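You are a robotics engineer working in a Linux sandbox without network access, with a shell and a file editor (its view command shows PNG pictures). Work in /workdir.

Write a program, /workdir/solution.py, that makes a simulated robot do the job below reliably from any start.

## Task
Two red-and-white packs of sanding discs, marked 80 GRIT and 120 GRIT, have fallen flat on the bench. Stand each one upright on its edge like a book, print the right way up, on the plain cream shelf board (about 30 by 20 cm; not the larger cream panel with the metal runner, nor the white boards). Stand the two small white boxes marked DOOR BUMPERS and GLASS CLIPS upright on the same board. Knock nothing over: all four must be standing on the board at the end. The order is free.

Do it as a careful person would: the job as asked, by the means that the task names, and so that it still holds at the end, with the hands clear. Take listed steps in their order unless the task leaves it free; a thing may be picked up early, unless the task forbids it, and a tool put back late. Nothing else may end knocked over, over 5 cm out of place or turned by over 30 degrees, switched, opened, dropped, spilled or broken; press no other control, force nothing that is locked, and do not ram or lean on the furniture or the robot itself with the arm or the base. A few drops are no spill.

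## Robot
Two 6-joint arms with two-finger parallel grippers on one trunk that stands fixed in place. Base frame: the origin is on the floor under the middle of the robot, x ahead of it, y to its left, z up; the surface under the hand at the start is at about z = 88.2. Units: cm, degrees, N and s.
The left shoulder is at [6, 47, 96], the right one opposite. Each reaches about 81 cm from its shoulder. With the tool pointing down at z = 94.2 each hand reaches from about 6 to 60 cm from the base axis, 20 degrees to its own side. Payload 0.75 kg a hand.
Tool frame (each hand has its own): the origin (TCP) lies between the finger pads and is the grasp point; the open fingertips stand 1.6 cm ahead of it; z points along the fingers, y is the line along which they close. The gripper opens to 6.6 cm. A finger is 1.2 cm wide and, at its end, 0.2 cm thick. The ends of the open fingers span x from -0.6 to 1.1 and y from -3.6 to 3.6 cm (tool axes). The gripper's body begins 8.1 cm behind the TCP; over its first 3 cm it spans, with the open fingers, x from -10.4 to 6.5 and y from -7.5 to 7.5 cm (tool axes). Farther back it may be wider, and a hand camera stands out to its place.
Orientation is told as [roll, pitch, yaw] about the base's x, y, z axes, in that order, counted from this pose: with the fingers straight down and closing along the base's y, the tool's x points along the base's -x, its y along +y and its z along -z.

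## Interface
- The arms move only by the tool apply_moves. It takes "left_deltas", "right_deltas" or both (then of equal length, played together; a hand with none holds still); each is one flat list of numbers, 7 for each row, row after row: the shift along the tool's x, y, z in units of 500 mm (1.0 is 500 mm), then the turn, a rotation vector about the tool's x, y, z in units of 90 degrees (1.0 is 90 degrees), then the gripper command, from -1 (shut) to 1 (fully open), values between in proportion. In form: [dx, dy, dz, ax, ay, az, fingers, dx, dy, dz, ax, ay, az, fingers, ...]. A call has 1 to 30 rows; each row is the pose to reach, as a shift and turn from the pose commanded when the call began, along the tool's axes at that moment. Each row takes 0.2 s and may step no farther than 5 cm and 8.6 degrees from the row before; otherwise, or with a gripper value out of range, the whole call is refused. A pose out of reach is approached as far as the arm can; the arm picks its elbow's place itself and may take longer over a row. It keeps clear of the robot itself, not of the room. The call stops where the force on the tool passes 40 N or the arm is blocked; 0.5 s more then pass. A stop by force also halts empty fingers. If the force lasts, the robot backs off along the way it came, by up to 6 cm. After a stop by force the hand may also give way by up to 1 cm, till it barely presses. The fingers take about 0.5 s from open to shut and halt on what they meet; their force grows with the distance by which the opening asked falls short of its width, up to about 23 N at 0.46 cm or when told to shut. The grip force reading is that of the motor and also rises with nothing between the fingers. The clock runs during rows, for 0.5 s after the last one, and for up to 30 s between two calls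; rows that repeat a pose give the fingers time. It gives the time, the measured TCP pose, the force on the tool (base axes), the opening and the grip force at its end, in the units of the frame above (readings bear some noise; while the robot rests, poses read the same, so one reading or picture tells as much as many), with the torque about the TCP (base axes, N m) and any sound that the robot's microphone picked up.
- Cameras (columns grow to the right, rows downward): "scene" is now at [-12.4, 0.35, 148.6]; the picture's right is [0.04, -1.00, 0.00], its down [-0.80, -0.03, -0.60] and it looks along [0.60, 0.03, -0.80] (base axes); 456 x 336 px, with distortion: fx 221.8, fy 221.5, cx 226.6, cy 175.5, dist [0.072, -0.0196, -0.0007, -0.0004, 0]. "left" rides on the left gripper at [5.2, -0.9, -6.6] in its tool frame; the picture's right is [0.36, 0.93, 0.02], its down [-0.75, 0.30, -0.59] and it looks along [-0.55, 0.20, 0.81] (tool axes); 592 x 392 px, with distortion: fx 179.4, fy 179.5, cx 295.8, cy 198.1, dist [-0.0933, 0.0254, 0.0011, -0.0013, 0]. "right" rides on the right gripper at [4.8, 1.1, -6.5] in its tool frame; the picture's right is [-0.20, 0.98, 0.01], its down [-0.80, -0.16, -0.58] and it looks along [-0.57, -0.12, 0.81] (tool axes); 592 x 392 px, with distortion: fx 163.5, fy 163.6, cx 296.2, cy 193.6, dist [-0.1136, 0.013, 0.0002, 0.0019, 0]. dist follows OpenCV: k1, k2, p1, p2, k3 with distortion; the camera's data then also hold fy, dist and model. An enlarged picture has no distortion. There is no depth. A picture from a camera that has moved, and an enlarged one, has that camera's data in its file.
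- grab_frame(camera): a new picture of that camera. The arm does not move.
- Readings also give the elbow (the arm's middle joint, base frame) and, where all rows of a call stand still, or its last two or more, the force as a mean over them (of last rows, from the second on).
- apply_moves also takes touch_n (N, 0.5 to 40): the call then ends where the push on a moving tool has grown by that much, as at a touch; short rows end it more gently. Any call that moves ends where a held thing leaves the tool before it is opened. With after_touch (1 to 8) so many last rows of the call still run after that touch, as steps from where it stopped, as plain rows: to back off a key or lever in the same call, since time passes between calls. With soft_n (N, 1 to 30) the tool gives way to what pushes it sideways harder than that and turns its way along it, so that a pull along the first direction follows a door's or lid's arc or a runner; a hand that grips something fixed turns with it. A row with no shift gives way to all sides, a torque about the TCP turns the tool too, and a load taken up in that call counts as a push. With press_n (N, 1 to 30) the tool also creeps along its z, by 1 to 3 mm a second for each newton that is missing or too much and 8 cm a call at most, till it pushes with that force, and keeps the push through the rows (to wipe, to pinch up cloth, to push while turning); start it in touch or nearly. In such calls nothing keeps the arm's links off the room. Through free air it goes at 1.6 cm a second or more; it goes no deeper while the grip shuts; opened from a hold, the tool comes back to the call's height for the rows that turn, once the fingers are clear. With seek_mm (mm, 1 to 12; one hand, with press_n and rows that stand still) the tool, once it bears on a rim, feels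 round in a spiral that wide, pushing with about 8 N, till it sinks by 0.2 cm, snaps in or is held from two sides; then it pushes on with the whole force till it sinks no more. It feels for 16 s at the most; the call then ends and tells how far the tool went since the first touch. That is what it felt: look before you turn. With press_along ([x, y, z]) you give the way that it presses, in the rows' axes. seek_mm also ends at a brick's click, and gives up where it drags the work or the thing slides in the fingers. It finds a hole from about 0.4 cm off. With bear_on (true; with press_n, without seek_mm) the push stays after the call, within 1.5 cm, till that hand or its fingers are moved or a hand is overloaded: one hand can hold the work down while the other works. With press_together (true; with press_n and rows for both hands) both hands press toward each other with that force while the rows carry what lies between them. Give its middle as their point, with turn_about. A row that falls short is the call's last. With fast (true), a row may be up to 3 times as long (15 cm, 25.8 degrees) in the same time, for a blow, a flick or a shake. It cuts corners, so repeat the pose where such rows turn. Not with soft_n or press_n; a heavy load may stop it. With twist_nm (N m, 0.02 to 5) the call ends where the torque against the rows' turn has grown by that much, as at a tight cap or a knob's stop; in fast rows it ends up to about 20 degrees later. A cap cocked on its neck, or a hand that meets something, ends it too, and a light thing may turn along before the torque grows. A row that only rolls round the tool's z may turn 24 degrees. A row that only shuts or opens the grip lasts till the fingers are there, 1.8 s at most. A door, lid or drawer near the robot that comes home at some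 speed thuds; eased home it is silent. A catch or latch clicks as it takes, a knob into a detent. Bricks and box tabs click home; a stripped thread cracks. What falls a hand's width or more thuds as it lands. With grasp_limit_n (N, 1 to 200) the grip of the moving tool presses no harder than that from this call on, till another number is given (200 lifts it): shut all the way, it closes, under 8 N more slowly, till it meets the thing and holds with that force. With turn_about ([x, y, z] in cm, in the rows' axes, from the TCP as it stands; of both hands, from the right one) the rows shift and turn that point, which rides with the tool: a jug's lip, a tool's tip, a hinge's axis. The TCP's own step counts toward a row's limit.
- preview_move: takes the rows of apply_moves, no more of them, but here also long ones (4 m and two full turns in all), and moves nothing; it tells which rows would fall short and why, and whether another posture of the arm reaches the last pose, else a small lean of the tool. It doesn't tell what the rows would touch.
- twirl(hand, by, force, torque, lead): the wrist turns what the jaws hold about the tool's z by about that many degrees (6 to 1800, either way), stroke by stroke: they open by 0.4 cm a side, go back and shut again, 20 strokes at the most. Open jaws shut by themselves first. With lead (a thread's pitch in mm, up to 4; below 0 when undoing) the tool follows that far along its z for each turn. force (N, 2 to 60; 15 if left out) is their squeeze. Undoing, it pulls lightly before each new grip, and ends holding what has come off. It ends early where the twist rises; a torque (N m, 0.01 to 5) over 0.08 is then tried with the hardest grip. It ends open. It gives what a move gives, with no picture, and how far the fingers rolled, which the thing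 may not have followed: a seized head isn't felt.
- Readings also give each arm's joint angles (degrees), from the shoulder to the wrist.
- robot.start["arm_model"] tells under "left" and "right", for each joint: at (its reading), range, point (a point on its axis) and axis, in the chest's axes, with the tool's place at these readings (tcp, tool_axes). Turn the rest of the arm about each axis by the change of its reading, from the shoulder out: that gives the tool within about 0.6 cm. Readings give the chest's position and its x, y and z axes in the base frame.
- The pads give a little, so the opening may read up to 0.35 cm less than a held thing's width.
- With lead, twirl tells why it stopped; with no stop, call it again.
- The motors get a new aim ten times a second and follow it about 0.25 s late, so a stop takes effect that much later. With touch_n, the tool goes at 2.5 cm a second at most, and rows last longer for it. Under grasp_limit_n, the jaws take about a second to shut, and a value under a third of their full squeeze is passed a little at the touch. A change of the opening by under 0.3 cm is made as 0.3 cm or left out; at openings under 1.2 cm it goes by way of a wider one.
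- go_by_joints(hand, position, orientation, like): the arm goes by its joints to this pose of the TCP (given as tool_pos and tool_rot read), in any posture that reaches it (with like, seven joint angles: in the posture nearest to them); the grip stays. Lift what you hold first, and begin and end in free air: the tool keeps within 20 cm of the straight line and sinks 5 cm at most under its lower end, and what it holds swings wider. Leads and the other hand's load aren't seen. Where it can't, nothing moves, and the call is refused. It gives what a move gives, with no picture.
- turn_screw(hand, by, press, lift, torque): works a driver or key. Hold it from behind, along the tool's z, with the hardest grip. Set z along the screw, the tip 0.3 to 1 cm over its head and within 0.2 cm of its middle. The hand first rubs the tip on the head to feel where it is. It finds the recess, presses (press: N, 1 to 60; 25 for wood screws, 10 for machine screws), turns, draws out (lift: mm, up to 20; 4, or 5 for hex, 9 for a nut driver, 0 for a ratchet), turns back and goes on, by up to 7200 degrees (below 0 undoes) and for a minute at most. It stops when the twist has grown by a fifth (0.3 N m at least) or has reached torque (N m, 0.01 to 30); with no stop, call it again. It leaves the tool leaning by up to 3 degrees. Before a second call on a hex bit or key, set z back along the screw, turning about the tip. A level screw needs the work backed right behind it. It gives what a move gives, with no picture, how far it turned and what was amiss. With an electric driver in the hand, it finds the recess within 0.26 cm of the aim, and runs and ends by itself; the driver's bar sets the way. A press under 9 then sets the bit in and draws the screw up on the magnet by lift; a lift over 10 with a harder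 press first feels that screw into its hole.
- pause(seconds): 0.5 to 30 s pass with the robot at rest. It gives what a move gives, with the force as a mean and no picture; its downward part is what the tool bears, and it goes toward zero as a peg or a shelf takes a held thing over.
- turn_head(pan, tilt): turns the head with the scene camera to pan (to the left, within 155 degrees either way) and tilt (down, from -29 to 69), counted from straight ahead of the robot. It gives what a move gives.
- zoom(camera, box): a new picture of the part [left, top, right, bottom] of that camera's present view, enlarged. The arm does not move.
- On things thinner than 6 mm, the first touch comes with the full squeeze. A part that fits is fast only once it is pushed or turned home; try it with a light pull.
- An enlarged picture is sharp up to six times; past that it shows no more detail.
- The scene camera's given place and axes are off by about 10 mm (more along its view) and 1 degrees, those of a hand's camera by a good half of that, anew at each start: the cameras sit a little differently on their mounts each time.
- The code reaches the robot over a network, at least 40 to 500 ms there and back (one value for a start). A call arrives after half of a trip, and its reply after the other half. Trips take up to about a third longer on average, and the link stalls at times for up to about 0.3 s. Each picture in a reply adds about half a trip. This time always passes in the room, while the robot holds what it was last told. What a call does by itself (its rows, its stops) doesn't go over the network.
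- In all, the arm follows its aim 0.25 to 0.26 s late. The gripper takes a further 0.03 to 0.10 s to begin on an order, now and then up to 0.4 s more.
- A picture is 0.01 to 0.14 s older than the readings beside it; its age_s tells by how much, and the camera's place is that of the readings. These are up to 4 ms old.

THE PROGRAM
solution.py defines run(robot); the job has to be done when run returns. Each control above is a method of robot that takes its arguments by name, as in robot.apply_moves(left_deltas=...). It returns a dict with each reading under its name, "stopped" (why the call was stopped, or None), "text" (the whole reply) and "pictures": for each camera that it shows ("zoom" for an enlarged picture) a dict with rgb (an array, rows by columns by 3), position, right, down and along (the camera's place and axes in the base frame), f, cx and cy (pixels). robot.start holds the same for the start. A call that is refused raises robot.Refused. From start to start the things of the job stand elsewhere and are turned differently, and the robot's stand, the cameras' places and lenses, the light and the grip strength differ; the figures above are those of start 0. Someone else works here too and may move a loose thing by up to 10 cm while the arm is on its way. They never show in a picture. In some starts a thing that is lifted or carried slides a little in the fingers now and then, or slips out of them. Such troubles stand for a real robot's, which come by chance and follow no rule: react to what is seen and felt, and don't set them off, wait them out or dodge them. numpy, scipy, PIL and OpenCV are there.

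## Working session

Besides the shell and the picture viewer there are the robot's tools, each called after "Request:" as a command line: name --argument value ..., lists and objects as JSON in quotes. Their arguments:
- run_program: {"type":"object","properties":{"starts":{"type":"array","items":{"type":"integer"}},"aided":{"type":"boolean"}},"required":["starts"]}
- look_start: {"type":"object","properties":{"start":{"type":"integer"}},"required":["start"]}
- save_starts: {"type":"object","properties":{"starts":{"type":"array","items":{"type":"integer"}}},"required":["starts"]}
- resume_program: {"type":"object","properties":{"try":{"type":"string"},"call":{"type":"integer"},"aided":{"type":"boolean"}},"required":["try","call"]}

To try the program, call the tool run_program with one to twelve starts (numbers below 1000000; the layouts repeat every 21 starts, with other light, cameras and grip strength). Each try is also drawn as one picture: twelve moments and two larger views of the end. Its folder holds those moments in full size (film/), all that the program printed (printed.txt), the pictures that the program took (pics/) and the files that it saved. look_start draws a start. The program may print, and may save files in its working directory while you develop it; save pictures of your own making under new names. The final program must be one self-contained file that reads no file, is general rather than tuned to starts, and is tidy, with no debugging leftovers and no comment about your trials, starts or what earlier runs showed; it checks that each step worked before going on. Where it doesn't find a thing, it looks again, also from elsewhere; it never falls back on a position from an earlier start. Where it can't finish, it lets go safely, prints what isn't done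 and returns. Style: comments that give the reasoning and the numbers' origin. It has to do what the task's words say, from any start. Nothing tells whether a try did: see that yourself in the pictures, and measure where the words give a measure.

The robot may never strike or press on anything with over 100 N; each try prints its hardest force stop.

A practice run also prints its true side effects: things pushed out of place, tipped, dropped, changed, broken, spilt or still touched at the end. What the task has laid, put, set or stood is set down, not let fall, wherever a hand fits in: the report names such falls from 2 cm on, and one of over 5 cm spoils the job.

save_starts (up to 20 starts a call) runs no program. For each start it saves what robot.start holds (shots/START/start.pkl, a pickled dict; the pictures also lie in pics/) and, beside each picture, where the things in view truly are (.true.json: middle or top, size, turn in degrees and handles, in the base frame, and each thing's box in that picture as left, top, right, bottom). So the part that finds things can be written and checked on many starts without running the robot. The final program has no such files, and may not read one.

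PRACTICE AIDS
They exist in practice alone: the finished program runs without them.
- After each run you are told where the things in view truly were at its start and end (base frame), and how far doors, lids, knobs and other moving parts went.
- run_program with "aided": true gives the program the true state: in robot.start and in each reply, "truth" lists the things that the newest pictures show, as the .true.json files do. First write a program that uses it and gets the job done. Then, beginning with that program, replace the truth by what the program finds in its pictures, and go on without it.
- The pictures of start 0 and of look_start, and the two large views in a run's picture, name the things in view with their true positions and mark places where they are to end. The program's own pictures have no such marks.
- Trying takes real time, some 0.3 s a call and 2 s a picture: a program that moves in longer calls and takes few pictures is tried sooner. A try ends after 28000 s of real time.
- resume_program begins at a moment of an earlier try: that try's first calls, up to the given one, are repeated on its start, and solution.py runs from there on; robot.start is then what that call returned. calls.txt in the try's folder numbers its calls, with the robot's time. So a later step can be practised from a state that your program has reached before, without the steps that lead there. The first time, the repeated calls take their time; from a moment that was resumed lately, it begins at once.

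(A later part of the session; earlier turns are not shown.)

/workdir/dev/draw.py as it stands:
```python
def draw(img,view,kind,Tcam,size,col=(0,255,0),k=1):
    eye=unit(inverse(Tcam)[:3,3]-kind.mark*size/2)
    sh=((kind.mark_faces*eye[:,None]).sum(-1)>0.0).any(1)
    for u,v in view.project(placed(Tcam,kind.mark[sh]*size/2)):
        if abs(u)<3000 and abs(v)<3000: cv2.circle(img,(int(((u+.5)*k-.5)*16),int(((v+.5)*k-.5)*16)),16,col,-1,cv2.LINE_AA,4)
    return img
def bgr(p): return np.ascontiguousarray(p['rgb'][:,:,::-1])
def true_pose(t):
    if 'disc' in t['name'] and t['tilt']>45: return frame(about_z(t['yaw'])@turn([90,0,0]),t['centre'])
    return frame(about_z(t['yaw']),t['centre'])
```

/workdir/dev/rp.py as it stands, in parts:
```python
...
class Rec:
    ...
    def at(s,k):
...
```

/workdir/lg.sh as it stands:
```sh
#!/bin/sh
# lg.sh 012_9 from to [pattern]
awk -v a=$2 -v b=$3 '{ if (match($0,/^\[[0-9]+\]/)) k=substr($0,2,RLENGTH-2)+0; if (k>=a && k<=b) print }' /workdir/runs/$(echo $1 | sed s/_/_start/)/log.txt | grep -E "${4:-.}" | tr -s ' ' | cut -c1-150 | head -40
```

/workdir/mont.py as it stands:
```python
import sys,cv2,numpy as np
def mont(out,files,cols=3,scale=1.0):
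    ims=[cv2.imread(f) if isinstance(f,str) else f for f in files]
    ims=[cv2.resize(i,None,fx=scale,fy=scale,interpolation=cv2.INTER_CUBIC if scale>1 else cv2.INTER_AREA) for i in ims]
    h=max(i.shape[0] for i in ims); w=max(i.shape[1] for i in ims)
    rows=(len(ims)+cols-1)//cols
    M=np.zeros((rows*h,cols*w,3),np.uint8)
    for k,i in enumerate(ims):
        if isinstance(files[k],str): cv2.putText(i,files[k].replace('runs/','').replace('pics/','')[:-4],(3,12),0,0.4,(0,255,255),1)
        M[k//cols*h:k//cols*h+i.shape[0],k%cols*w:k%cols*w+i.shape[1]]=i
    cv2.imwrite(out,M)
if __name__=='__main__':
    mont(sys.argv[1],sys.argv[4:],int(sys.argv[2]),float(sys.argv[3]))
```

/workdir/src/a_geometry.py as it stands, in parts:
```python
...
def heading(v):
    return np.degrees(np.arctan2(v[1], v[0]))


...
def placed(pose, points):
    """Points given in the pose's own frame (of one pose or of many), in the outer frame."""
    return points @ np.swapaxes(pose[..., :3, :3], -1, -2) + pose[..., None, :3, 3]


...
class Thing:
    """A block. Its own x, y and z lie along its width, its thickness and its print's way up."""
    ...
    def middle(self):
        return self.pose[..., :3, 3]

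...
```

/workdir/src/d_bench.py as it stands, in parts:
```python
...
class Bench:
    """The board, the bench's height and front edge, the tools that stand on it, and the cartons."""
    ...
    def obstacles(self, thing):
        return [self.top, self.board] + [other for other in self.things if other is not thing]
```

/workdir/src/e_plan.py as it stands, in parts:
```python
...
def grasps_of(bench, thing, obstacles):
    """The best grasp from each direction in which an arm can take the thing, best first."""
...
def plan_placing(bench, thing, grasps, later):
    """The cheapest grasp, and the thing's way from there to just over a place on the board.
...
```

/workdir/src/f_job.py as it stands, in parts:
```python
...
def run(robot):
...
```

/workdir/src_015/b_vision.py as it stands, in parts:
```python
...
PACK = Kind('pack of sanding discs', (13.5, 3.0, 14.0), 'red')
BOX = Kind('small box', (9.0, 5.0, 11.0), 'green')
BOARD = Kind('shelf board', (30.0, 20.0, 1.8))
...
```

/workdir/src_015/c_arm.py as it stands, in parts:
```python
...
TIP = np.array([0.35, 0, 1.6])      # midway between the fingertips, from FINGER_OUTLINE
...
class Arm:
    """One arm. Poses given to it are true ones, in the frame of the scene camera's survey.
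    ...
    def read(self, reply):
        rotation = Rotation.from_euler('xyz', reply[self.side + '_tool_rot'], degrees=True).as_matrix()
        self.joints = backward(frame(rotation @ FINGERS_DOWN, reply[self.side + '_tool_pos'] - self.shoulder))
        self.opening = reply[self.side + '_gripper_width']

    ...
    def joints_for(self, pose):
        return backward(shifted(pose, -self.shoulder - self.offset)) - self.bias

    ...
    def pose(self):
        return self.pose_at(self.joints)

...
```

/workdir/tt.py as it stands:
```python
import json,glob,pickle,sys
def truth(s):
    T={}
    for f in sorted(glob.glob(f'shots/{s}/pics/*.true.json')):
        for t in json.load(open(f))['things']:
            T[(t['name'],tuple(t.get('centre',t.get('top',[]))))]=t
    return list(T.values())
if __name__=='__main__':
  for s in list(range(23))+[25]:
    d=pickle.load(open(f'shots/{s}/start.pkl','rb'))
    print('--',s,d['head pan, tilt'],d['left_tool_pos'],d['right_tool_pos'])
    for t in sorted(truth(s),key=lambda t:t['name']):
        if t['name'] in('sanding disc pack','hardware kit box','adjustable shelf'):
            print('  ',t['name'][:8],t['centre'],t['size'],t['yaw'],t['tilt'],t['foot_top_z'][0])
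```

View /workdir/runs/016_start78/film.png

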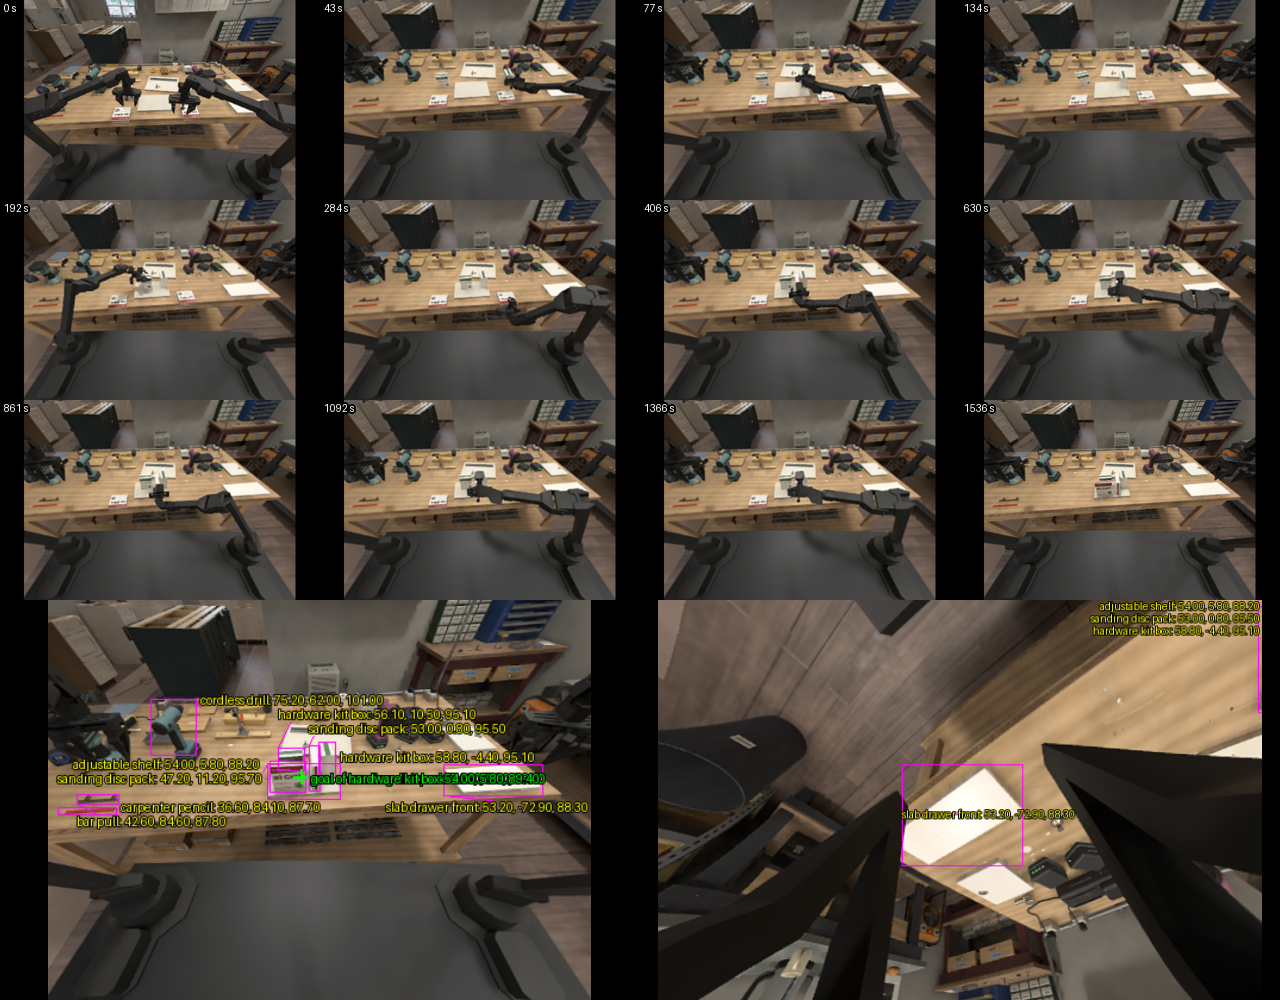

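```bash
cd /workdir && ./lg.sh 016_78 0 163 'plan_placing|> |find' ; cat dev/rp.py; cat t11.py
```

```text
[8] find_board True
[8] find_edge True
[9] find True<pack [ 44.33 -23.14 87.75] yaw -85.6 up [ 0. 1. -0.]>[12.72 2.66 13.25]
[10] find True<pack [39.94 30.87 87.82] yaw -85.2 up [-0. 1. -0.]>[12.65 2.79 13.14]
[11] find True<small [61.83 30.69 92.31] yaw -84.1 up [0. 0. 1.]>[ 9.65 5.41 11.78]
[12] find True<small [ 65.59 -27.07 92.31] yaw -175.8 up [-0. 0. 1.]>[ 9.69 5.36 11.77]
[12] plan_placing (<right slant -70 tip [0. 0.88] pitch 90 cost 2.4>, arr(17, 4, 4))
[12] > take <small [ 65.59 -27.07 92.31] yaw -175.8 up [-0. 0. 1.]> <right slant -70 tip [0. 0.88] pitch 90 cost 2.4>
[30] plan_placing (<right slant -71 tip [-0.47 3.41] pitch 89 cost 0.0>, arr(7, 4, 4))
[38] > set_down right <small [59.53 -5.03 96.91] yaw -175.2 up [ 0. -0. 1.]>
[51] > push_round <small [61.88 30.7 92.31] yaw -84.0 up [-0. 0. 1.]> <left [ 4.52 -0.33 0. ] cost 3.5>
[68] plan_placing (<left slant 56 tip [0. 0.89] pitch 90 cost 1.5>, arr(18, 4, 4))
[68] > take <small [63.85 30.66 92.3 ] yaw -68.4 up [-0. 0. 1.]> <left slant 56 tip [0. 0.89] pitch 90 cost 1.5>
[85] plan_placing (<left slant 56 tip [0.12 1.21] pitch 89 cost 0.0>, arr(16, 4, 4))
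[91] > set_down left <small [57.34 6.84 96.91] yaw -85.2 up [-0. 0. 1.]>
[107] > slide <pack [ 44.33 -23.15 87.75] yaw -85.6 up [ 0. 1. -0.]> <right [-1.94 -0.16 0. ] cost 1.6>
[125] plan_placing (<right slant 7 tip [0. 3.43] pitch 12 cost 1.1>, arr(44, 4, 4))
[125] > take <pack [ 42.77 -23.51 87.75] yaw -85.6 up [ 0. 1. -0.]> <right slant 7 tip [0. 3.43] pitch 12 cost 1.1>
[148] > set_down right <pack [54.26 0.54 97.38] yaw 12.6 up [-1. -0. -0.]>
# rebuilds the state at a call of a recorded run
import pickle,sys,glob,time
sys.path.insert(0,'/workdir')
from mont import mont
exec(''.join(open(f).read() for f in sorted(glob.glob('/workdir/src/[a-z]_*.py'))))
exec(open('/workdir/dev/draw.py').read())
np.set_printoptions(precision=2,suppress=True,linewidth=200)
class Rec:
    def __init__(s,run):
        s.start,s.calls=pickle.load(open(f'/workdir/runs/{run}/calls.pkl','rb'))[:2]
    def at(s,k):
        arms=[]
        for side in('left','right'):
            a=Arm.__new__(Arm); a.side=side; a.shoulder=np.add(s.start['chest position'],s.start['arm_model'][side]['point'][1])
            for c in s.calls[:k]:
                if c['side']==side: a.__dict__.update(c['state'])
                if side+'_tool_pos' in c['reply']: a.read(c['reply'])
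            a.hand=np.vstack(a.hand_parts(FULL_OPENING)); arms.append(a)
        B=Bench.__new__(Bench); B.arms=arms
        for c in s.calls[:k]:
            if 'correction' in c['state']: B.__dict__.update(c['state'])
        if B.white.ndim==0: B.white=None
        return B,arms
    def view(s,k):
        B,arms=s.at(k); (n,p),=s.calls[k-1]['reply']['pictures'].items()
        return (B if n in('scene','zoom') else arms[n=='right']).view_of(p),bgr(p)
import pickle,sys,time,glob,json
from tt import truth
exec(''.join(open(f).read() for f in sorted(glob.glob('src/[a-f]_*.py'))))
np.set_printoptions(precision=1,suppress=True,linewidth=200)
def mk(s):
    st=pickle.load(open(f'shots/{s}/start.pkl','rb'))
    global fit_mount
    fit_mount=lambda v,m,o:(m,1)
    arms=[Arm(type('R',(),{'start':st}),x) for x in('left','right')]
    B=Bench.__new__(Bench); B.arms=arms; B.things=[]; T=truth(s); B.clutter=[]
    for t in T:
        if t['name']=='adjustable shelf':
            B.board=Thing(BOARD,BOARD.size,frame(about(UP,t['yaw']),t['centre'])); B.level=t['centre'][2]-.9; B.shelf=B.level+1.8
        elif 'kit box' in t['name']: B.things.append(Thing(BOX,t['size'],frame(about(UP,t['yaw']),t['centre'])))
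        elif 'disc pack' in t['name']:
            z=sorted(t['size']); B.things.append(Thing(PACK,[z[1],z[0],z[2]],frame(about(UP,t['yaw'])@turn([90,0,0]),t['centre'])))
        elif 'centre' in t: B.clutter.append(t)
    P=[t.middle+t.pose[:3,2]*(t.size[2]/2-2.2) for t in B.things if t.kind is PACK]
    if len(P)<2 or len(B.things)<4 or not hasattr(B,'board'): return None
    o=unit(np.cross(UP,P[0]-P[1])); B.outward=o*-np.sign(o[0]); B.edge=np.r_[P[0][:2],B.level]
    B.top=Thing(None,(100,300,20),frame(about(UP,heading(B.outward)),B.edge-50*B.outward-10*UP))
    B.tools=cKDTree(pickle.load(open('tools.pkl','rb'))[s%21])
    return B
def desc(g): 
    d=g.hold[:3,2]; return f"{g.arm.side[0]} slant {np.degrees(np.arctan2(d[0],-d[2])):.0f} tip {placed(g.hold,TIP[None])[0,::2]} pitch {np.degrees(np.arcsin(g.start[2,2])):.0f} cost {g.cost:.1f}"
if __name__=='__main__':
  ims=[]; VERB=len(sys.argv)<6
  for s in map(int,sys.argv[2:]):
    B=mk(s)
    if B is None: print(s,'incomplete'); continue
    print('==',s,B.board.middle); im=np.full((300,400,3),255,np.uint8)
    px=lambda p:np.int32(np.c_[200-4*p[:,1],345-4*p[:,0]])
    def poly(t,c): cv2.polylines(im,[cv2.convexHull(px(t.corners))],True,c,1,cv2.LINE_AA)
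    poly(B.board,(0,0,0)); poly(B.top,(0,0,0)); cv2.putText(im,str(s),(3,15),0,.5,(0,0,0))
    for t in B.things: poly(t,(190,190,190))
    todo=sorted(B.things,key=lambda t:(t.kind is PACK,-t.middle[0])); done=[]
    shoves=Counter()
    def slide(B,t,s): print('   slide',(s.way[-1]-s.way[0])[:3,3],round(s.cost,1)); t.pose=shifted(t.pose,(s.way[-1]-s.way[0])[:3,3])
    def push_round(B,t,s):
        print('   push',(s.way[-1]-s.way[0])[:3,3],round(s.cost,1),[(c['name'],(np.array(c['centre'])-t.middle)[:2],c['size']) for c in B.clutter if np.linalg.norm(c['centre']-t.middle)<15]); poly(t,(255,150,0)); t.pose=s.grasps[0].start
    def stand_on_board(B,t,G,later):
        t1=time.time(); todo.pop(0); g,way=plan_placing(B,t,G,later); place=shifted(way[-1],-CARRY*UP)
        if g.cost>3.5 or way[:,2,3].max()>105 or place[2,2]<.9 or VERB: print('  ',t.kind.name[:5],t.middle[:2],len(G),desc(g),'spare',leeway(g.arm.joints_for(way@g.hold)).min().round(),'n',len(way),way[:,2,3].max().round(),'gap',np.array([o.separation(t.at(place)) for o in done]),'margin',B.margin(t.at(place)).round(1),'t',np.diff([t0,t1,time.time()]))
        c=(0,0,200) if t.kind is PACK else (0,150,0); poly(t,c); t.pose=place; poly(t,c); cv2.polylines(im,[px(way[:,:3,3])],False,c); done.append(t)
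    while todo:
        t0=time.time()
        try: advance(B,todo,shoves,Counter())
        except Trouble as e: print('  FAIL',e)
    ims.append(im)
  from mont import mont; mont(sys.argv[1],ims,4)
```

```bash
cd /workdir && cat src/a_geometry.py src/c_arm.py
```

```text
from collections import Counter
from contextlib import suppress
from copy import copy
from functools import lru_cache
from itertools import product

import cv2
import numpy as np
from scipy.optimize import least_squares
from scipy.spatial import cKDTree
from scipy.spatial.transform import Rotation

# ----------------------------------------------------------------------------------------------
# Geometry. Poses are 4 x 4 matrices; lengths are in cm and angles in degrees throughout.
# ----------------------------------------------------------------------------------------------

X, Y, UP = np.eye(3)


def unit(v):
    return v / np.maximum(np.linalg.norm(v, axis=-1, keepdims=True), 1e-9)


def ramp(value, zero, one):
    """0 at `zero`, 1 at `one`, linear between: a soft threshold."""
    return np.clip((value - zero) / (one - zero), 0, 1)


def turn(vector):
    """Rotation matrix (or matrices) of a rotation vector."""
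    return Rotation.from_rotvec(np.array(vector, float), degrees=True).as_matrix()


def turn_vector(matrix):
    return Rotation.from_matrix(matrix).as_rotvec(degrees=True)


def about(axis, angle):
    """Rotation matrices about one axis, for an angle or an array of them."""
    cross, angle = np.cross(np.eye(3), axis), np.radians(angle)[..., None, None]
    return np.eye(3) + np.sin(angle) * cross + (1 - np.cos(angle)) * (cross @ cross)


def heading(v):
    return np.degrees(np.arctan2(v[1], v[0]))


def frame(rotation, position):
    pose = np.zeros(np.broadcast_shapes(np.shape(rotation)[:-2], np.shape(position)[:-1]) + (4, 4))
    pose[..., :3, :3], pose[..., :3, 3], pose[..., 3, 3] = rotation, position, 1
    return pose


def inverse(pose):
    back = np.swapaxes(pose[..., :3, :3], -1, -2)
    return frame(back, -(back @ pose[..., :3, 3:])[..., 0])


def shifted(pose, by):
    return frame(pose[..., :3, :3], pose[..., :3, 3] + by)


def turned(pose, vector, pivot):
    """The pose turned by a rotation vector about a point."""
    rotation = turn(vector)
    return frame(rotation, pivot - rotation @ pivot) @ pose


def varied(pose, x, axes):
    """The pose shifted by x[:3] along the axes of another pose, and turned by x[3:6] about them."""
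    return axes @ frame(turn(x[..., 3:6]), x[..., :3]) @ inverse(axes) @ pose


def placed(pose, points):
    """Points given in the pose's own frame (of one pose or of many), in the outer frame."""
    return points @ np.swapaxes(pose[..., :3, :3], -1, -2) + pose[..., None, :3, 3]


def gap(a, b):
    """Distance and angle between two poses."""
    step = inverse(a) @ b
    return np.linalg.norm(step[..., :3, 3], axis=-1), np.linalg.norm(turn_vector(step[..., :3, :3]), axis=-1)


def blend(a, b, share):
    """The pose that share of the way from a to b."""
    step = inverse(a) @ b
    return a @ frame(turn(share * turn_vector(step[:3, :3])), share * step[:3, 3])


def sweep(*poses):
    """Poses along straight lines through these, at most 1.5 cm and 5 degrees apart."""
    steps = [poses[0][None]]
    for a, b in zip(poses, poses[1:]):
        cm, degrees = gap(a, b)
        steps.append(blend(a, b, np.linspace(0, 1, int(max(cm / 1.5, degrees / 5)) + 2)[1:, None]))
    return np.concatenate(steps)


def grid(*axes):
    return np.stack(np.meshgrid(*axes, indexing='ij'), -1).reshape(-1, len(axes)).astype(float)


CORNERS = grid((-1, 1), (-1, 1), (-1, 1))


class Thing:
    """A block. Its own x, y and z lie along its width, its thickness and its print's way up."""

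    def __init__(self, kind, size, pose):
        self.kind, self.size, self.pose = kind, np.array(size, float), pose

    def at(self, pose):
        return Thing(self.kind, self.size, pose)

    @property
    def middle(self):
        return self.pose[..., :3, 3]

    @property
    def corners(self):
        return placed(self.pose, CORNERS * self.size / 2)

    @property
    def bottom(self):
        return self.corners[..., 2].min(-1)

    @property
    def lies_flat(self):
        return abs(self.pose[2, 1]) > 0.7

    def distance(self, points):
        """Of the points from its surface; below 0 inside."""
        beyond = abs(placed(inverse(self.pose), points)) - self.size / 2
        return np.linalg.norm(np.maximum(beyond, 0), axis=-1) + np.minimum(beyond.max(-1), 0)

    def separation(self, other):
        """The widest gap between it and another block, along the faces' normals."""
        def beyond_faces(a, b):
            pose = inverse(a.pose) @ b.pose
            return (abs(pose[..., :3, 3]) - abs(pose[..., :3, :3]) @ b.size / 2 - a.size / 2).max(-1)

        return np.maximum(beyond_faces(self, other), beyond_faces(other, self))


# ----------------------------------------------------------------------------------------------
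# The arms. Ways are worked out in joint angles, so that every row is known to be within reach.
# Joints here are waist, shoulder, elbow, forearm roll, wrist pitch and wrist roll, all counted
# in the right arm's sense.
# ----------------------------------------------------------------------------------------------

# From robot.start["arm_model"]: the distances between the joints, and the upper arm's crank.
UPPER_ARM, FOREARM, HAND, CRANK = 30.59, 30.0, 19.97, 11.25
# The joints' ranges, cut short of the straight wrist, where a small step of the tool needs a large
# one of the joints, and of the stretched elbow, where friction alone reads as 40 N and stops a move.
LOWEST = np.array([-174, -103, 42, -174, 5, -174])
HIGHEST = np.array([174, 69, 168, 174, 125, 174])
# From readings set against commands: each joint sags by so much, and friction makes it trail by
# so much. The shoulder's figures are those at 50 cm of reach, and grow in proportion to it.
SAG, STICTION = np.array([0, 1.3, 0.45, 0.1, -0.1, 0]), np.array([0.2, 0.95, 0.5, 0.25, 0.3, 0.2])
FINGERS_DOWN = np.diag([-1.0, 1.0, -1.0])
FULL_OPENING = 6.6
SQUEEZE = 15        # N; ten times a carton's weight, and two thirds of the full grip
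TIP = np.array([0.35, 0, 1.6])      # midway between the fingertips, from FINGER_OUTLINE


class Trouble(Exception):
    """A step didn't work out; the bench has to be looked at afresh."""


def forward(joints):
    """The tool's pose, counted from the shoulder, for one set of joint angles or many."""
    waist, shoulder, elbow, roll, pitch, twist = np.moveaxis(joints, -1, 0)
    upper, fore = (about(UP, waist) @ about(Y, shoulder + bend) for bend in (CRANK, elbow))
    tool = fore @ about(UP, roll) @ about(Y, pitch) @ about(UP, twist)
    return frame(tool, (UPPER_ARM * upper + FOREARM * fore + HAND * tool)[..., 2])


def backward(pose):
    """Joint angles for one pose or many, counted from the shoulder; stretched if out of reach."""
    def acos(value):
        return np.degrees(np.arccos(np.clip(value, -1, 1)))

    def atan(y, x):
        return np.degrees(np.arctan2(y, x))

    wrist = pose[..., :3, 3] - HAND * pose[..., :3, 2]
    span = np.linalg.norm(wrist, axis=-1)
    waist = atan(wrist[..., 1], wrist[..., 0])
    shoulder = (acos(wrist[..., 2] / span) - CRANK
                - acos((UPPER_ARM ** 2 + span ** 2 - FOREARM ** 2) / (2 * UPPER_ARM * span)))
    elbow = acos((span ** 2 - UPPER_ARM ** 2 - FOREARM ** 2) / (2 * UPPER_ARM * FOREARM)) + CRANK
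    rest = about(Y, -shoulder - elbow) @ about(UP, -waist) @ pose[..., :3, :3]
    return np.stack([waist, shoulder, elbow, atan(rest[..., 1, 2], rest[..., 0, 2]),
                     acos(rest[..., 2, 2]), atan(rest[..., 2, 1], -rest[..., 2, 0])], -1)


def leeway(joints):
    """Degrees to the nearest joint limit; below 0 if out of reach.

    The last degrees of a stretching elbow add little reach, so they count for less.
    """
    return np.minimum((joints - LOWEST) * (1, 1, 0.6, 1, 1, 1), HIGHEST - joints).min(-1)


def aim_for(joints, sense):
    """What to command for the joints to end at these angles, each turning in that sense (-1 to 1)."""
    reach = np.linalg.norm(forward(joints)[..., :2, 3], axis=-1, keepdims=True)
    return joints + np.where(np.arange(6) == 1, reach / 50, 1) * (STICTION * sense - SAG)


def block_points(low, high, step=2.5):
    return grid(*[np.linspace(a, b, int(np.ceil((b - a) / step)) + 1) for a, b in zip(low, high)])


# The hand's bulk in tool axes, from the robot's description and from pictures of it: the rail
# that carries the fingers, the bracket on its back and the wrist.
HAND_PARTS = [block_points((-3.2, -7.5, -12), (3.2, 7.5, -8.1)),
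              block_points((-10.4, -2.6, -14), (-3.2, 2.6, -8.1)),
              block_points((-3.3, -3.3, -23), (3.3, 3.3, -12), 4)]
# A finger is a wedge: (z, half its width, inner face, outer face), y counted from the pad.
FINGER = np.array([(TIP[0] + side * half, y, z) for side in (-1, 0, 1) for z, half, *faces in
                   ((1.6, 0.5, 0, 0.3), (0, 0.95, 0.15, 0.75), (-2, 1.55, 0.35, 1.4),
                    (-4.5, 2.4, 0.6, 2.4), (-8, 2.4, 0.6, 2.4)) for y in faces])


class Arm:
    """One arm. Poses given to it are true ones, in the frame of the scene camera's survey.

    The readings are off by a fixed angle in each joint, and the survey by a shift. Both are
    learned from what the hand's camera sees.
    """

    def __init__(self, robot, side):
        self.robot, self.side = robot, side
        start = robot.start
        self.shoulder = np.add(start['chest position'], start['arm_model'][side]['point'][1])
        # Parked, the hand hangs 28 cm over the bench, out of the scene camera's way.
        self.parked = np.array([15.0 if side == 'left' else -15.0, -15, 85, 0, 110, 0])
        self.bias, self.offset, self.sightings = np.zeros(6), np.zeros(3), []
        self.read(start)
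        self.aim, self.asked = self.joints, FULL_OPENING
        view = View(start['pictures'][side], camera_pose(start['pictures'][side]))
        self.white = view.white
        self.mount, _ = fit_mount(view, inverse(self.pose) @ view.pose, self.opening)
        self.hand = np.vstack(self.hand_parts(FULL_OPENING))

    def read(self, reply):
        rotation = Rotation.from_euler('xyz', reply[self.side + '_tool_rot'], degrees=True).as_matrix()
        self.joints = backward(frame(rotation @ FINGERS_DOWN, reply[self.side + '_tool_pos'] - self.shoulder))
        self.opening = reply[self.side + '_gripper_width']

    def pose_at(self, joints):
        return shifted(forward(joints + self.bias), self.shoulder + self.offset)

    def joints_for(self, pose):
        return backward(shifted(pose, -self.shoulder - self.offset)) - self.bias

    @property
    def pose(self):
        return self.pose_at(self.joints)

    def learn(self, true_pose):
        """Takes in that the tool is truly at this pose now."""
        self.sightings.append((self.joints, true_pose))
        sigma = np.array([1.2, 0.7, 0.7, 3, 2.5, 4, 1.5, 1.5, 1.5])     # biases, then the shift

        def misfit(x):
            self.bias, self.offset = np.split(x * sigma, [6])
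            errors = [x]
            for reading, seen in self.sightings:
                pose = self.pose_at(reading)
                trust = 2 if seen is true_pose else 1
                errors += [trust * (pose - seen)[:3, 3] / 0.4,
                           trust * turn_vector(pose[:3, :3] @ seen[:3, :3].T) / 1.4]
            return np.concatenate(errors)

        misfit(least_squares(misfit, np.r_[self.bias, self.offset] / sigma, ftol=1e-3).x)
        self.offset += (true_pose - self.pose)[:3, 3]       # exact where it is needed next

    def hand_parts(self, opening):
        finger = FINGER + opening / 2 * Y
        camera = placed(self.mount, CORNERS * 1.0 - 0.8 * UP)     # a small cube behind its lens
        return [finger, finger * MIRROR, camera] + HAND_PARTS

    def parts(self):
        """Points of the hand's and the arm's parts as they are now, each part roughly convex."""
        tool, shoulder = self.pose, self.shoulder + self.offset
        wrist = tool[:3, 3] - HAND * tool[:3, 2]
        elbow = shoulder + UPPER_ARM * (about(UP, self.joints[0]) @ about(Y, self.joints[1] + CRANK))[:, 2]
        links = [(np.linspace(a, b, 7)[:, None] + 2.6 * CORNERS).reshape(-1, 3)
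                 for a, b in ((wrist, elbow), (elbow, shoulder))]
        return [placed(tool, part) for part in self.hand_parts(self.opening)] + links

    def room_to_body(self, joints):
        """How far the hand is from where the robot would halt it, for its deck or the arm's base.

        As preview_move tells, the deck begins 11.8 cm under the shoulder and ends 12.5 cm ahead
        of it, and the base takes up 10 cm round it.
        """
        x, y, z = np.moveaxis(placed(forward(joints), self.hand), -1, 0)
        return np.minimum(np.maximum(z + 11.8, x - 12.5), np.hypot(x, y) - 10).min(-1)

    def can_follow(self, poses, spare=0):
        """Whether the tool can go through these poses with so many degrees to spare."""
        joints = self.joints_for(poses)
        return (leeway(joints).min() > spare and abs(np.diff(joints, axis=0)).max() < 30
                and self.room_to_body(joints).min() > spare / 10)

    def view_of(self, picture):
        view = View(picture, self.pose @ self.mount, self.white)
        hide_fingers(view, self.mount, self.opening)
        return view

    def look(self):
        return self.view_of(self.robot.grab_frame(camera=self.side)['pictures'][self.side])

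    def play(self, rows, **options):
        """One call of apply_moves through these joint angles."""
        steps = inverse(forward(self.aim)) @ forward(rows)
        numbers = np.c_[steps[:, :3, 3] / 50, turn_vector(steps[:, :3, :3]) / 90,
                        np.full(len(rows), 2 * self.asked / FULL_OPENING - 1)]
        if 'press_n' in options:
            options['press_along'] = (-self.pose[2, :3]).tolist()       # straight down
        try:
            reply = self.robot.apply_moves(**{self.side + '_deltas': numbers.ravel().tolist()}, **options)
        except self.robot.Refused as refusal:
            raise Trouble(f'a move was refused ({refusal})') from refusal
        self.read(reply)
        self.aim = rows[-1]
        if reply['stopped'] or 'out of reach' in reply['text']:
            self.aim = self.joints      # the robot then counts the next rows from where it has got to
            raise Trouble('the arm was stopped' if reply['stopped'] else 'the arm fell short')

    def follow(self, way, pace, **options):
        """Moves through a list of joint angles, at `pace` cm a row or less."""
        way = np.vstack([self.aim, np.clip(way, LOWEST, HIGHEST)])
        fine = np.vstack([np.linspace(a, b, int(abs(b - a).max() / 2) + 2) for a, b in zip(way, way[1:])])
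        cm, degrees = gap(forward(fine[:-1]), forward(fine[1:]))
        swing = min(7.8, 2.6 * pace)        # a row may turn the tool by 8.6 degrees at most
        # A large joint that swings fast reads as a force on the tool, and would stop the call.
        joint = (abs(np.diff(fine, axis=0)) / (0.7, 0.7, 0.7, 1.2, 1.2, 1.2)).max(1)
        done = np.r_[0, np.cumsum(np.max([cm / pace, degrees / swing, joint / swing], axis=0))]
        steps = np.r_[0.5, np.ones(max(0, int(np.ceil(done[-1] - 1)))), 0.5]     # ease in and out
        marks = np.cumsum(steps) / steps.sum() * done[-1]
        rows = np.column_stack([np.interp(marks, done, column) for column in fine.T])
        for first in range(0, len(rows), 30):
            self.play(rows[first:first + 30], **options)

    def move(self, poses, pace, **options):
        """Moves the tool through poses that lie close together."""
        if not self.can_follow(poses, -1):
            raise Trouble('the way is out of reach')
        joints = self.joints_for(poses)
        sense = np.clip(20 * unit(np.diff(joints, axis=0)), -1, 1)
        self.follow(aim_for(joints, np.vstack([sense[0], sense])), pace, **options)

    def move_to(self, pose, pace):
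        self.move(sweep(self.pose, pose), pace)

    def step_to(self, pose):
        """A short step from where the tool is read to be. Joints that turn back first take up their slack."""
        step = self.joints_for(pose) - self.joints
        sense = np.sign(step) * (abs(step) > 0.08)
        taut = aim_for(self.joints, 0.85 * sense)
        taut = np.where(sense * (taut - self.aim) > 0, taut, self.aim)
        self.follow([taut, taut + step], 0.7)

    def settle(self, pose):
        for _ in range(3):
            cm, degrees = gap(self.pose, pose)
            if cm < 0.22 and degrees < 1:
                return
            self.step_to(pose)
        if gap(self.pose, pose)[0] > 1:
            raise Trouble('the hand is held back')

    def grip(self, opening):
        self.asked = opening
        self.play(np.array([self.aim] * 3), grasp_limit_n=SQUEEZE)

    @property
    def is_holding(self):
        return self.asked == 0 and self.opening > 2       # the thinnest carton is 3 cm

    def raised(self, joints):
        """The same posture with the forearm as high as when parked."""
        return np.r_[joints[0], self.parked[1:3], joints[3:]]

    def way_up(self, pose):
        """From a pose to 12 cm over it, or as high as the arm reaches."""
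        ways = (sweep(pose, shifted(pose, cm * UP)) for cm in (12, 8, 4))
        return next((way for way in ways if self.can_follow(way, 2)), sweep(pose, pose))

    def swing_to(self, pose):
        """From the parked place: round at that height, then down."""
        joints = self.joints_for(self.way_up(pose)[::-1])
        self.follow([self.raised(joints[0]), *joints], 4.0)

    @property
    def is_parked(self):
        return np.allclose(self.aim, self.parked)

    def park(self):
        joints = self.joints_for(self.way_up(self.pose_at(self.aim)))
        self.follow([*joints, self.raised(joints[-1]), self.parked], 4.5)
        # Rows count from the pose last commanded, which can't be read. This call sets it outright.
        pose = shifted(forward(self.parked), self.shoulder)
        angles = Rotation.from_matrix(pose[:3, :3] @ FINGERS_DOWN).as_euler('xyz', degrees=True)
        with suppress(self.robot.Refused):
            self.read(self.robot.go_by_joints(hand=self.side, position=pose[:3, 3].tolist(),
                                              orientation=angles.tolist()))
```

```bash
cd /workdir && cat dev/spy.py && cat > t20.py <<'EOF'
exec(open('dev/rp.py').read())
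R=Rec('016_start78')
B,arms=R.at(125)
print(B.__dict__.keys())
for t in B.things: print(t.kind.name,t.middle,t.pose[2,:3],heading(t.pose[:3,0]),t.size)
print(B.board.middle,heading(B.board.pose[:3,0]),B.level,B.edge,B.outward)
for a in arms: print(a.side,a.shoulder,a.bias,a.offset)
EOF
python3 t20.py
```

```text
import pickle, sys, traceback
np.set_printoptions(precision=2,suppress=True,linewidth=200)
LOG=open('log.txt','w')
def log(*a): print(*a,file=LOG,flush=True)
class Spy:
    def __init__(s,robot):
        s.robot=robot; s.start=robot.start; s.Refused=robot.Refused; s.calls=[]; s.truth=robot.start.get('truth',[])
    def __getattr__(s,name):
        def f(**k):
            r=getattr(s.robot,name)(**k); fr=sys._getframe(1); arm=fr.f_locals.get('self'); rows=fr.f_locals.get('rows')
            s.calls.append(dict(name=name,args=k,reply=r,side=getattr(arm,'side',None),rows=np.array(rows) if name=='apply_moves' else None,before=getattr(arm,'joints',None),aim=getattr(arm,'aim',None),
              state={a:np.copy(getattr(arm,a)) for a in ('bias','offset','mount','white','correction') if hasattr(arm,a)},
              stack=[x.name for x in traceback.extract_stack()[6:-1]]))
            if r.get('truth'): s.truth=r['truth']
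            odd=[k for k in r if k not in s.start and not any(w in k for w in ('allow a turn','mean force','taken','times;','stops so far'))]
            if r['stopped'] or odd: log('  #',len(s.calls),name,r['stopped'],[(k,r[k]) for k in odd if not (r['stopped'] and k in r['stopped'])])
            return r
        return f
    def true(s,kind,p):
        T=[t for t in s.truth if ('disc' if kind is PACK else 'kit') in t['name']]
        if not T: return None
        t=min(T,key=lambda t:np.linalg.norm(p-t['centre'])); return t['centre'],t['yaw'],t['tilt']
    def save(s): pickle.dump((s.start,s.calls,FITS),open('calls.pkl','wb'))
dict_keys(['arms', 'white', 'correction'])Traceback (most recent call last):
  File "/workdir/t20.py", line 5, in <module>
    for t in B.things: print(t.kind.name,t.middle,t.pose[2,:3],heading(t.pose[:3,0]),t.size)
             ^^^^^^^^
AttributeError: 'Bench' object has no attribute 'things'
```

```bash
cd /workdir && cat > dev/replay.py <<'EOF'
# replays a recorded run with the source in a folder; pickles the bench at each advance()
import pickle,sys,glob,time
src,run_,upto=sys.argv[1],sys.argv[2],int(sys.argv[3])
exec(''.join(open(f).read() for f in sorted(glob.glob(f'/workdir/{src}/[a-z]_*.py'))))
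start,calls=pickle.load(open(f'/workdir/runs/{run_}/calls.pkl','rb'))[:2]
class Rb:
    Refused=type('Refused',(Exception,),{})
    def __init__(s): s.start=start; s.k=0
    def __getattr__(s,n):
        def f(**k):
            c=calls[s.k]; s.k+=1
            assert c['name']==n,(s.k,n,c['name'])
            if s.k>upto: sys.exit()
            return c['reply']
        return f
R=Rb(); adv=advance
def dump(B):
    th=lambda t:(t.kind.name if t.kind else None,t.size,t.pose)
    return dict(things=[th(t) for t in B.things],board=th(B.board),top=th(B.top),level=B.level,shelf=B.shelf,edge=B.edge,outward=B.outward,tools=B.tools.data,
      arms=[{k:v for k,v in a.__dict__.items() if k!='robot'} for a in B.arms])
def advance(B,todo,*a):
    pickle.dump(dump(B),open(f'/workdir/states/{run_}_{R.k}.pkl','wb')); print('state',R.k,flush=True); adv(B,todo,*a)
run(R)
EOF
mkdir -p states && rm -rf src_016 && cp -r src src_016 && time python3 dev/replay.py src_016 016_start78 170
```

```text
state 12
state 51
state 68
state 107
state 125
state 164
real	1m6.727s
user	1m15.267s
sys	0m1.504s
```

```bash
cd /workdir && cat > dev/st.py <<'EOF'
import pickle,sys,glob,time
exec(''.join(open(f).read() for f in sorted(glob.glob('/workdir/src/[a-z]_*.py'))))
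np.set_printoptions(precision=1,suppress=True,linewidth=200)
def load(name):
    d=pickle.load(open(f'/workdir/states/{name}.pkl','rb')); K={k.name:k for k in (PACK,BOX,BOARD)}
    th=lambda t:Thing(K.get(t[0]),t[1],t[2])
    B=Bench.__new__(Bench); B.__dict__.update(d); B.things=[th(t) for t in d['things']]; B.board=th(d['board']); B.top=th(d['top']); B.tools=cKDTree(d['tools'])
    B.arms=[]
    for a in d['arms']:
        A=Arm.__new__(Arm); A.__dict__.update(a); B.arms.append(A)
    return B
def desc(g): 
    d=g.hold[:3,2]; return f"{g.arm.side[0]} slant {np.degrees(np.arctan2(d[0],-d[2])):.0f} x{g.hold[0,0]:+.0f} tip {placed(g.hold,TIP[None])[0,::2]} pitch {np.degrees(np.arcsin(np.clip(g.start[2,2],-1,1))):.0f} cost {g.cost:.1f}"
EOF
cat > t20.py <<'EOF'
exec(open('dev/st.py').read())
B=load('016_start78_125')
for t in B.things: print(t.kind.name,t.middle,t.pose[2,:3],heading(t.pose[:3,0]),t.size)
print(B.board.middle,heading(B.board.pose[:3,0]),B.level,B.edge,B.outward)
for a in B.arms: print(a.side,a.shoulder,a.bias,a.offset)
t=[t for t in B.things if t.kind is PACK and t.middle[1]<0][0]; o=[t for t in B.things if t.kind is PACK and t.middle[1]>0][0]
G=grasps_of(B,t,B.obstacles(t))
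for g in G: print(desc(g))
fw=find_way
def find_way(bench,arm,thing,hold,goal,obs):
    t0=time.time(); r=fw(bench,arm,thing,hold,goal,obs)
    d=hold[:3,2]
    print('  try',arm.side,f'slant {np.degrees(np.arctan2(d[0],-d[2])):.0f} x{hold[0,0]:+.0f}',goal[:3,3],round(heading(goal[:3,0])),goal[2,:3],arm.joints_for(thing.pose@hold).round(),arm.joints_for(goal@hold).round(),r is not None,round(time.time()-t0,1)); return r
g,way=plan_placing(B,t,G,[(o,grasps_of(B,o,B.obstacles(o)))])
EOF
python3 t20.py | head -80
```

```text
pack of sanding discs [ 42.8 -23.5  87.8] [ 0.  1. -0.] -85.56922010860491 [12.7  2.7 13.3]
pack of sanding discs [39.9 30.8 87.8] [-0.  1. -0.] -85.27711207380241 [12.7  2.8 13.1]
small box [57.3 10.  94.1] [-0.  0.  1.] -83.42198412491096 [ 9.7  5.4 11.8]
small box [60.  -4.9 94.1] [-0. -0.  1.] -174.4270166488975 [ 9.7  5.4 11.8]
[55.1  5.4 87.3] 94.83292626342926 86.42400417890896 [38.   0.  86.4] [-1.  -0.1  0. ]
left [ 6. 47. 96.] [-0.7  0.3 -0.1 -0.4  3.6  1.3] [ 2.9  0.5 -0.7]
right [  6. -47.  96.] [-0.5 -0.1 -0.1  0.7 -3.  -0.4] [-0.3 -0.4 -1.2]
r slant 0 x-1 tip [0.  3.4] pitch 12 cost 1.1
r slant 0 x+1 tip [0.  3.4] pitch 12 cost 1.1
r slant -7 x+1 tip [0.  3.4] pitch 12 cost 1.1
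r slant 7 x-1 tip [0.  3.4] pitch 12 cost 1.1
r slant 7 x+1 tip [0.  3.4] pitch 12 cost 1.1
r slant -7 x-1 tip [0.  3.4] pitch 12 cost 1.2
r slant 14 x-1 tip [0.  3.4] pitch 12 cost 1.2
r slant 14 x+1 tip [0.  3.4] pitch 12 cost 1.2
r slant -14 x+1 tip [-1.2  3.4] pitch 12 cost 1.7
r slant 21 x-1 tip [0.  3.4] pitch 19 cost 1.8
r slant 21 x+1 tip [0.  3.4] pitch 19 cost 1.8
r slant -14 x-1 tip [-1.2  3.4] pitch 12 cost 1.8
r slant 28 x-1 tip [0.  3.4] pitch 19 cost 1.9
r slant 28 x+1 tip [0.  3.4] pitch 19 cost 1.9
r slant 35 x-1 tip [0.  3.4] pitch 19 cost 2.2
r slant 35 x+1 tip [0.  4.2] pitch 4 cost 2.3
r slant 42 x-1 tip [0.  4.2] pitch 4 cost 2.6
r slant -21 x+1 tip [-1.2  3.4] pitch 19 cost 2.7
r slant -21 x-1 tip [-1.2  3.4] pitch 26 cost 2.9
r slant 49 x-1 tip [0.  4.2] pitch 4 cost 3.1
r slant -35 x+1 tip [0.  3.4] pitch 26 cost 4.2
r slant 42 x+1 tip [0. 5.] pitch 4 cost 4.6
r slant 56 x-1 tip [1.2 4.2] pitch 12 cost 4.6
r slant -35 x-1 tip [0.  4.2] pitch 26 cost 5.0
r slant -42 x+1 tip [0.  4.2] pitch 26 cost 5.2
r slant -28 x+1 tip [-2.4  4.2] pitch 4 cost 5.8
r slant -49 x+1 tip [0. 5.] pitch 26 cost 6.4
r slant -28 x-1 tip [-3.6  4.2] pitch 4 cost 6.6
r slant -56 x+1 tip [0. 5.] pitch 4 cost 6.6
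r slant -42 x-1 tip [-1.2  5. ] pitch 19 cost 7.4
  try right slant 49 x-1 [48.5 -2.4 97.6] 95 [ 0. -0.  1.] [  66.   41.  102.  -73.  103. -128.] [ 34.  37.  51.  44.  73. -68.] False 0.3
  try right slant -56 x+1 [48.5 -2.4 97.6] -85 [-0.  0.  1.] [ 14.  26. 148. 132.  86.  98.] [ 32.  35.  57.  53.  70. -75.] False 0.3
  try right slant -49 x+1 [48.5 -2.4 97.6] -85 [-0.  0.  1.] [ 17.   2. 146. 127.  54. 136.] [ 34.  37.  49.  44.  75. -67.] False 0.3
  try right slant 49 x-1 [48.4 -1.2 97.6] 95 [ 0. -0.  1.] [  66.   41.  102.  -73.  103. -128.] [ 35.  39.  48.  43.  74. -66.] False 0.3
  try right slant -49 x+1 [48.4 -1.2 97.6] -85 [-0.  0.  1.] [ 17.   2. 146. 127.  54. 136.] [ 35.  39.  46.  43.  75. -65.] False 0.3
  try right slant -56 x+1 [48.4 -1.2 97.6] -85 [-0.  0.  1.] [ 14.  26. 148. 132.  86.  98.] [ 33.  37.  54.  52.  70. -74.] False 0.3
  try right slant -56 x+1 [50.4  3.8 97.6] -100 [-0.  0.  1.] [ 14.  26. 148. 132.  86.  98.] [ 40.  39.  50.  43.  55. -55.] False 0.3
  try right slant -56 x+1 [50.3  5.  97.6] -100 [-0.  0.  1.] [ 14.  26. 148. 132.  86.  98.] [ 41.  41.  46.  41.  56. -53.] False 0.3
  try right slant -56 x+1 [48.3  0.  97.6] -85 [-0.  0.  1.] [ 14.  26. 148. 132.  86.  98.] [ 35.  38.  52.  51.  69. -72.] False 0.3
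  try right slant -56 x+1 [48.2  1.2 97.6] -85 [-0.  0.  1.] [ 14.  26. 148. 132.  86.  98.] [ 36.  40.  48.  51.  69. -70.] False 0.3
  try right slant 49 x-1 [48.5 -2.4 98.8] 95 [ 0. -0.  1.] [  66.   41.  102.  -73.  103. -128.] [ 34.  37.  48.  43.  75. -67.] False 0.3
  try right slant -56 x+1 [48.5 -2.4 98.8] -85 [-0.  0.  1.] [ 14.  26. 148. 132.  86.  98.] [ 32.  35.  55.  52.  71. -73.] False 0.3
  try right slant -49 x+1 [48.5 -2.4 98.8] -85 [-0.  0.  1.] [ 17.   2. 146. 127.  54. 136.] [ 34.  38.  46.  43.  76. -65.] False 0.3
  try right slant 49 x-1 [48.4 -1.2 98.8] 95 [ 0. -0.  1.] [  66.   41.  102.  -73.  103. -128.] [ 35.  39.  45.  43.  75. -65.] False 0.3
  try right slant -49 x+1 [48.4 -1.2 98.8] -85 [-0.  0.  1.] [ 17.   2. 146. 127.  54. 136.] [ 35.  40.  43.  42.  77. -63.] False 0.3
  try right slant -56 x+1 [48.4 -1.2 98.8] -85 [-0.  0.  1.] [ 14.  26. 148. 132.  86.  98.] [ 33.  37.  52.  51.  71. -72.] False 0.3
  try right slant -56 x+1 [50.4  3.8 98.8] -100 [-0.  0.  1.] [ 14.  26. 148. 132.  86.  98.] [ 40.  39.  47.  41.  57. -53.] False 0.3
  try right slant -56 x+1 [50.3  5.  98.8] -100 [-0.  0.  1.] [ 14.  26. 148. 132.  86.  98.] [ 41.  42.  43.  40.  57. -51.] False 0.3
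  try right slant -56 x+1 [48.3  0.  98.8] -85 [-0.  0.  1.] [ 14.  26. 148. 132.  86.  98.] [ 35.  38.  49.  51.  71. -70.] False 0.3
  try right slant -56 x+1 [48.2  1.2 98.8] -85 [-0.  0.  1.] [ 14.  26. 148. 132.  86.  98.] [ 36.  40.  46.  50.  71. -68.] False 0.3
  try right slant 49 x-1 [ 48.5  -2.4 112.8] 95 [ 0. -0.  1.] [  66.   41.  102.  -73.  103. -128.] [ 34.  44.  11.  41.  97. -46.] False 0.3
  try right slant -56 x+1 [ 48.5  -2.4 112.8] -85 [-0.  0.  1.] [ 14.  26. 148. 132.  86.  98.] [ 32.  45.  11.  47.  93. -47.] False 0.3
  try right slant -49 x+1 [ 48.5  -2.4 112.8] -85 [-0.  0.  1.] [ 17.   2. 146. 127.  54. 136.] [ 34.  43.  11.  41.  98. -46.] False 0.3
  try right slant 49 x-1 [ 48.4  -1.2 112.8] 95 [ 0. -0.  1.] [  66.   41.  102.  -73.  103. -128.] [ 35.  44.  11.  40.  97. -45.] False 0.4
  try right slant -49 x+1 [ 48.4  -1.2 112.8] -85 [-0.  0.  1.] [ 17.   2. 146. 127.  54. 136.] [ 35.  44.  11.  40.  97. -45.] False 0.3
  try right slant -56 x+1 [ 48.4  -1.2 112.8] -85 [-0.  0.  1.] [ 14.  26. 148. 132.  86.  98.] [ 33.  45.  11.  46.  92. -47.] False 0.3
  try right slant -56 x+1 [ 50.4   3.8 112.8] -100 [-0.  0.  1.] [ 14.  26. 148. 132.  86.  98.] [ 40.  45.  11.  33.  80. -33.] False 0.3
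  try right slant -56 x+1 [ 50.3   5.  112.8] -100 [-0.  0.  1.] [ 14.  26. 148. 132.  86.  98.] [ 41.  46.  11.  32.  80. -33.] False 0.3
  try right slant -56 x+1 [ 48.3   0.  112.8] -85 [-0.  0.  1.] [ 14.  26. 148. 132.  86.  98.] [ 35.  45.  11.  46.  91. -46.] False 0.3
  try right slant -56 x+1 [ 48.2   1.2 112.8] -85 [-0.  0.  1.] [ 14.  26. 148. 132.  86.  98.] [ 36.  45.  11.  45.  91. -46.] False 0.3
  try right slant 7 x+1 [54.3  0.5 97.4] 13 [-1. -0. -0.] [  63.   19.  136. -108.   72.   64.] [ 63.  42.  73. -99.  61. 116.] True 0.2
```

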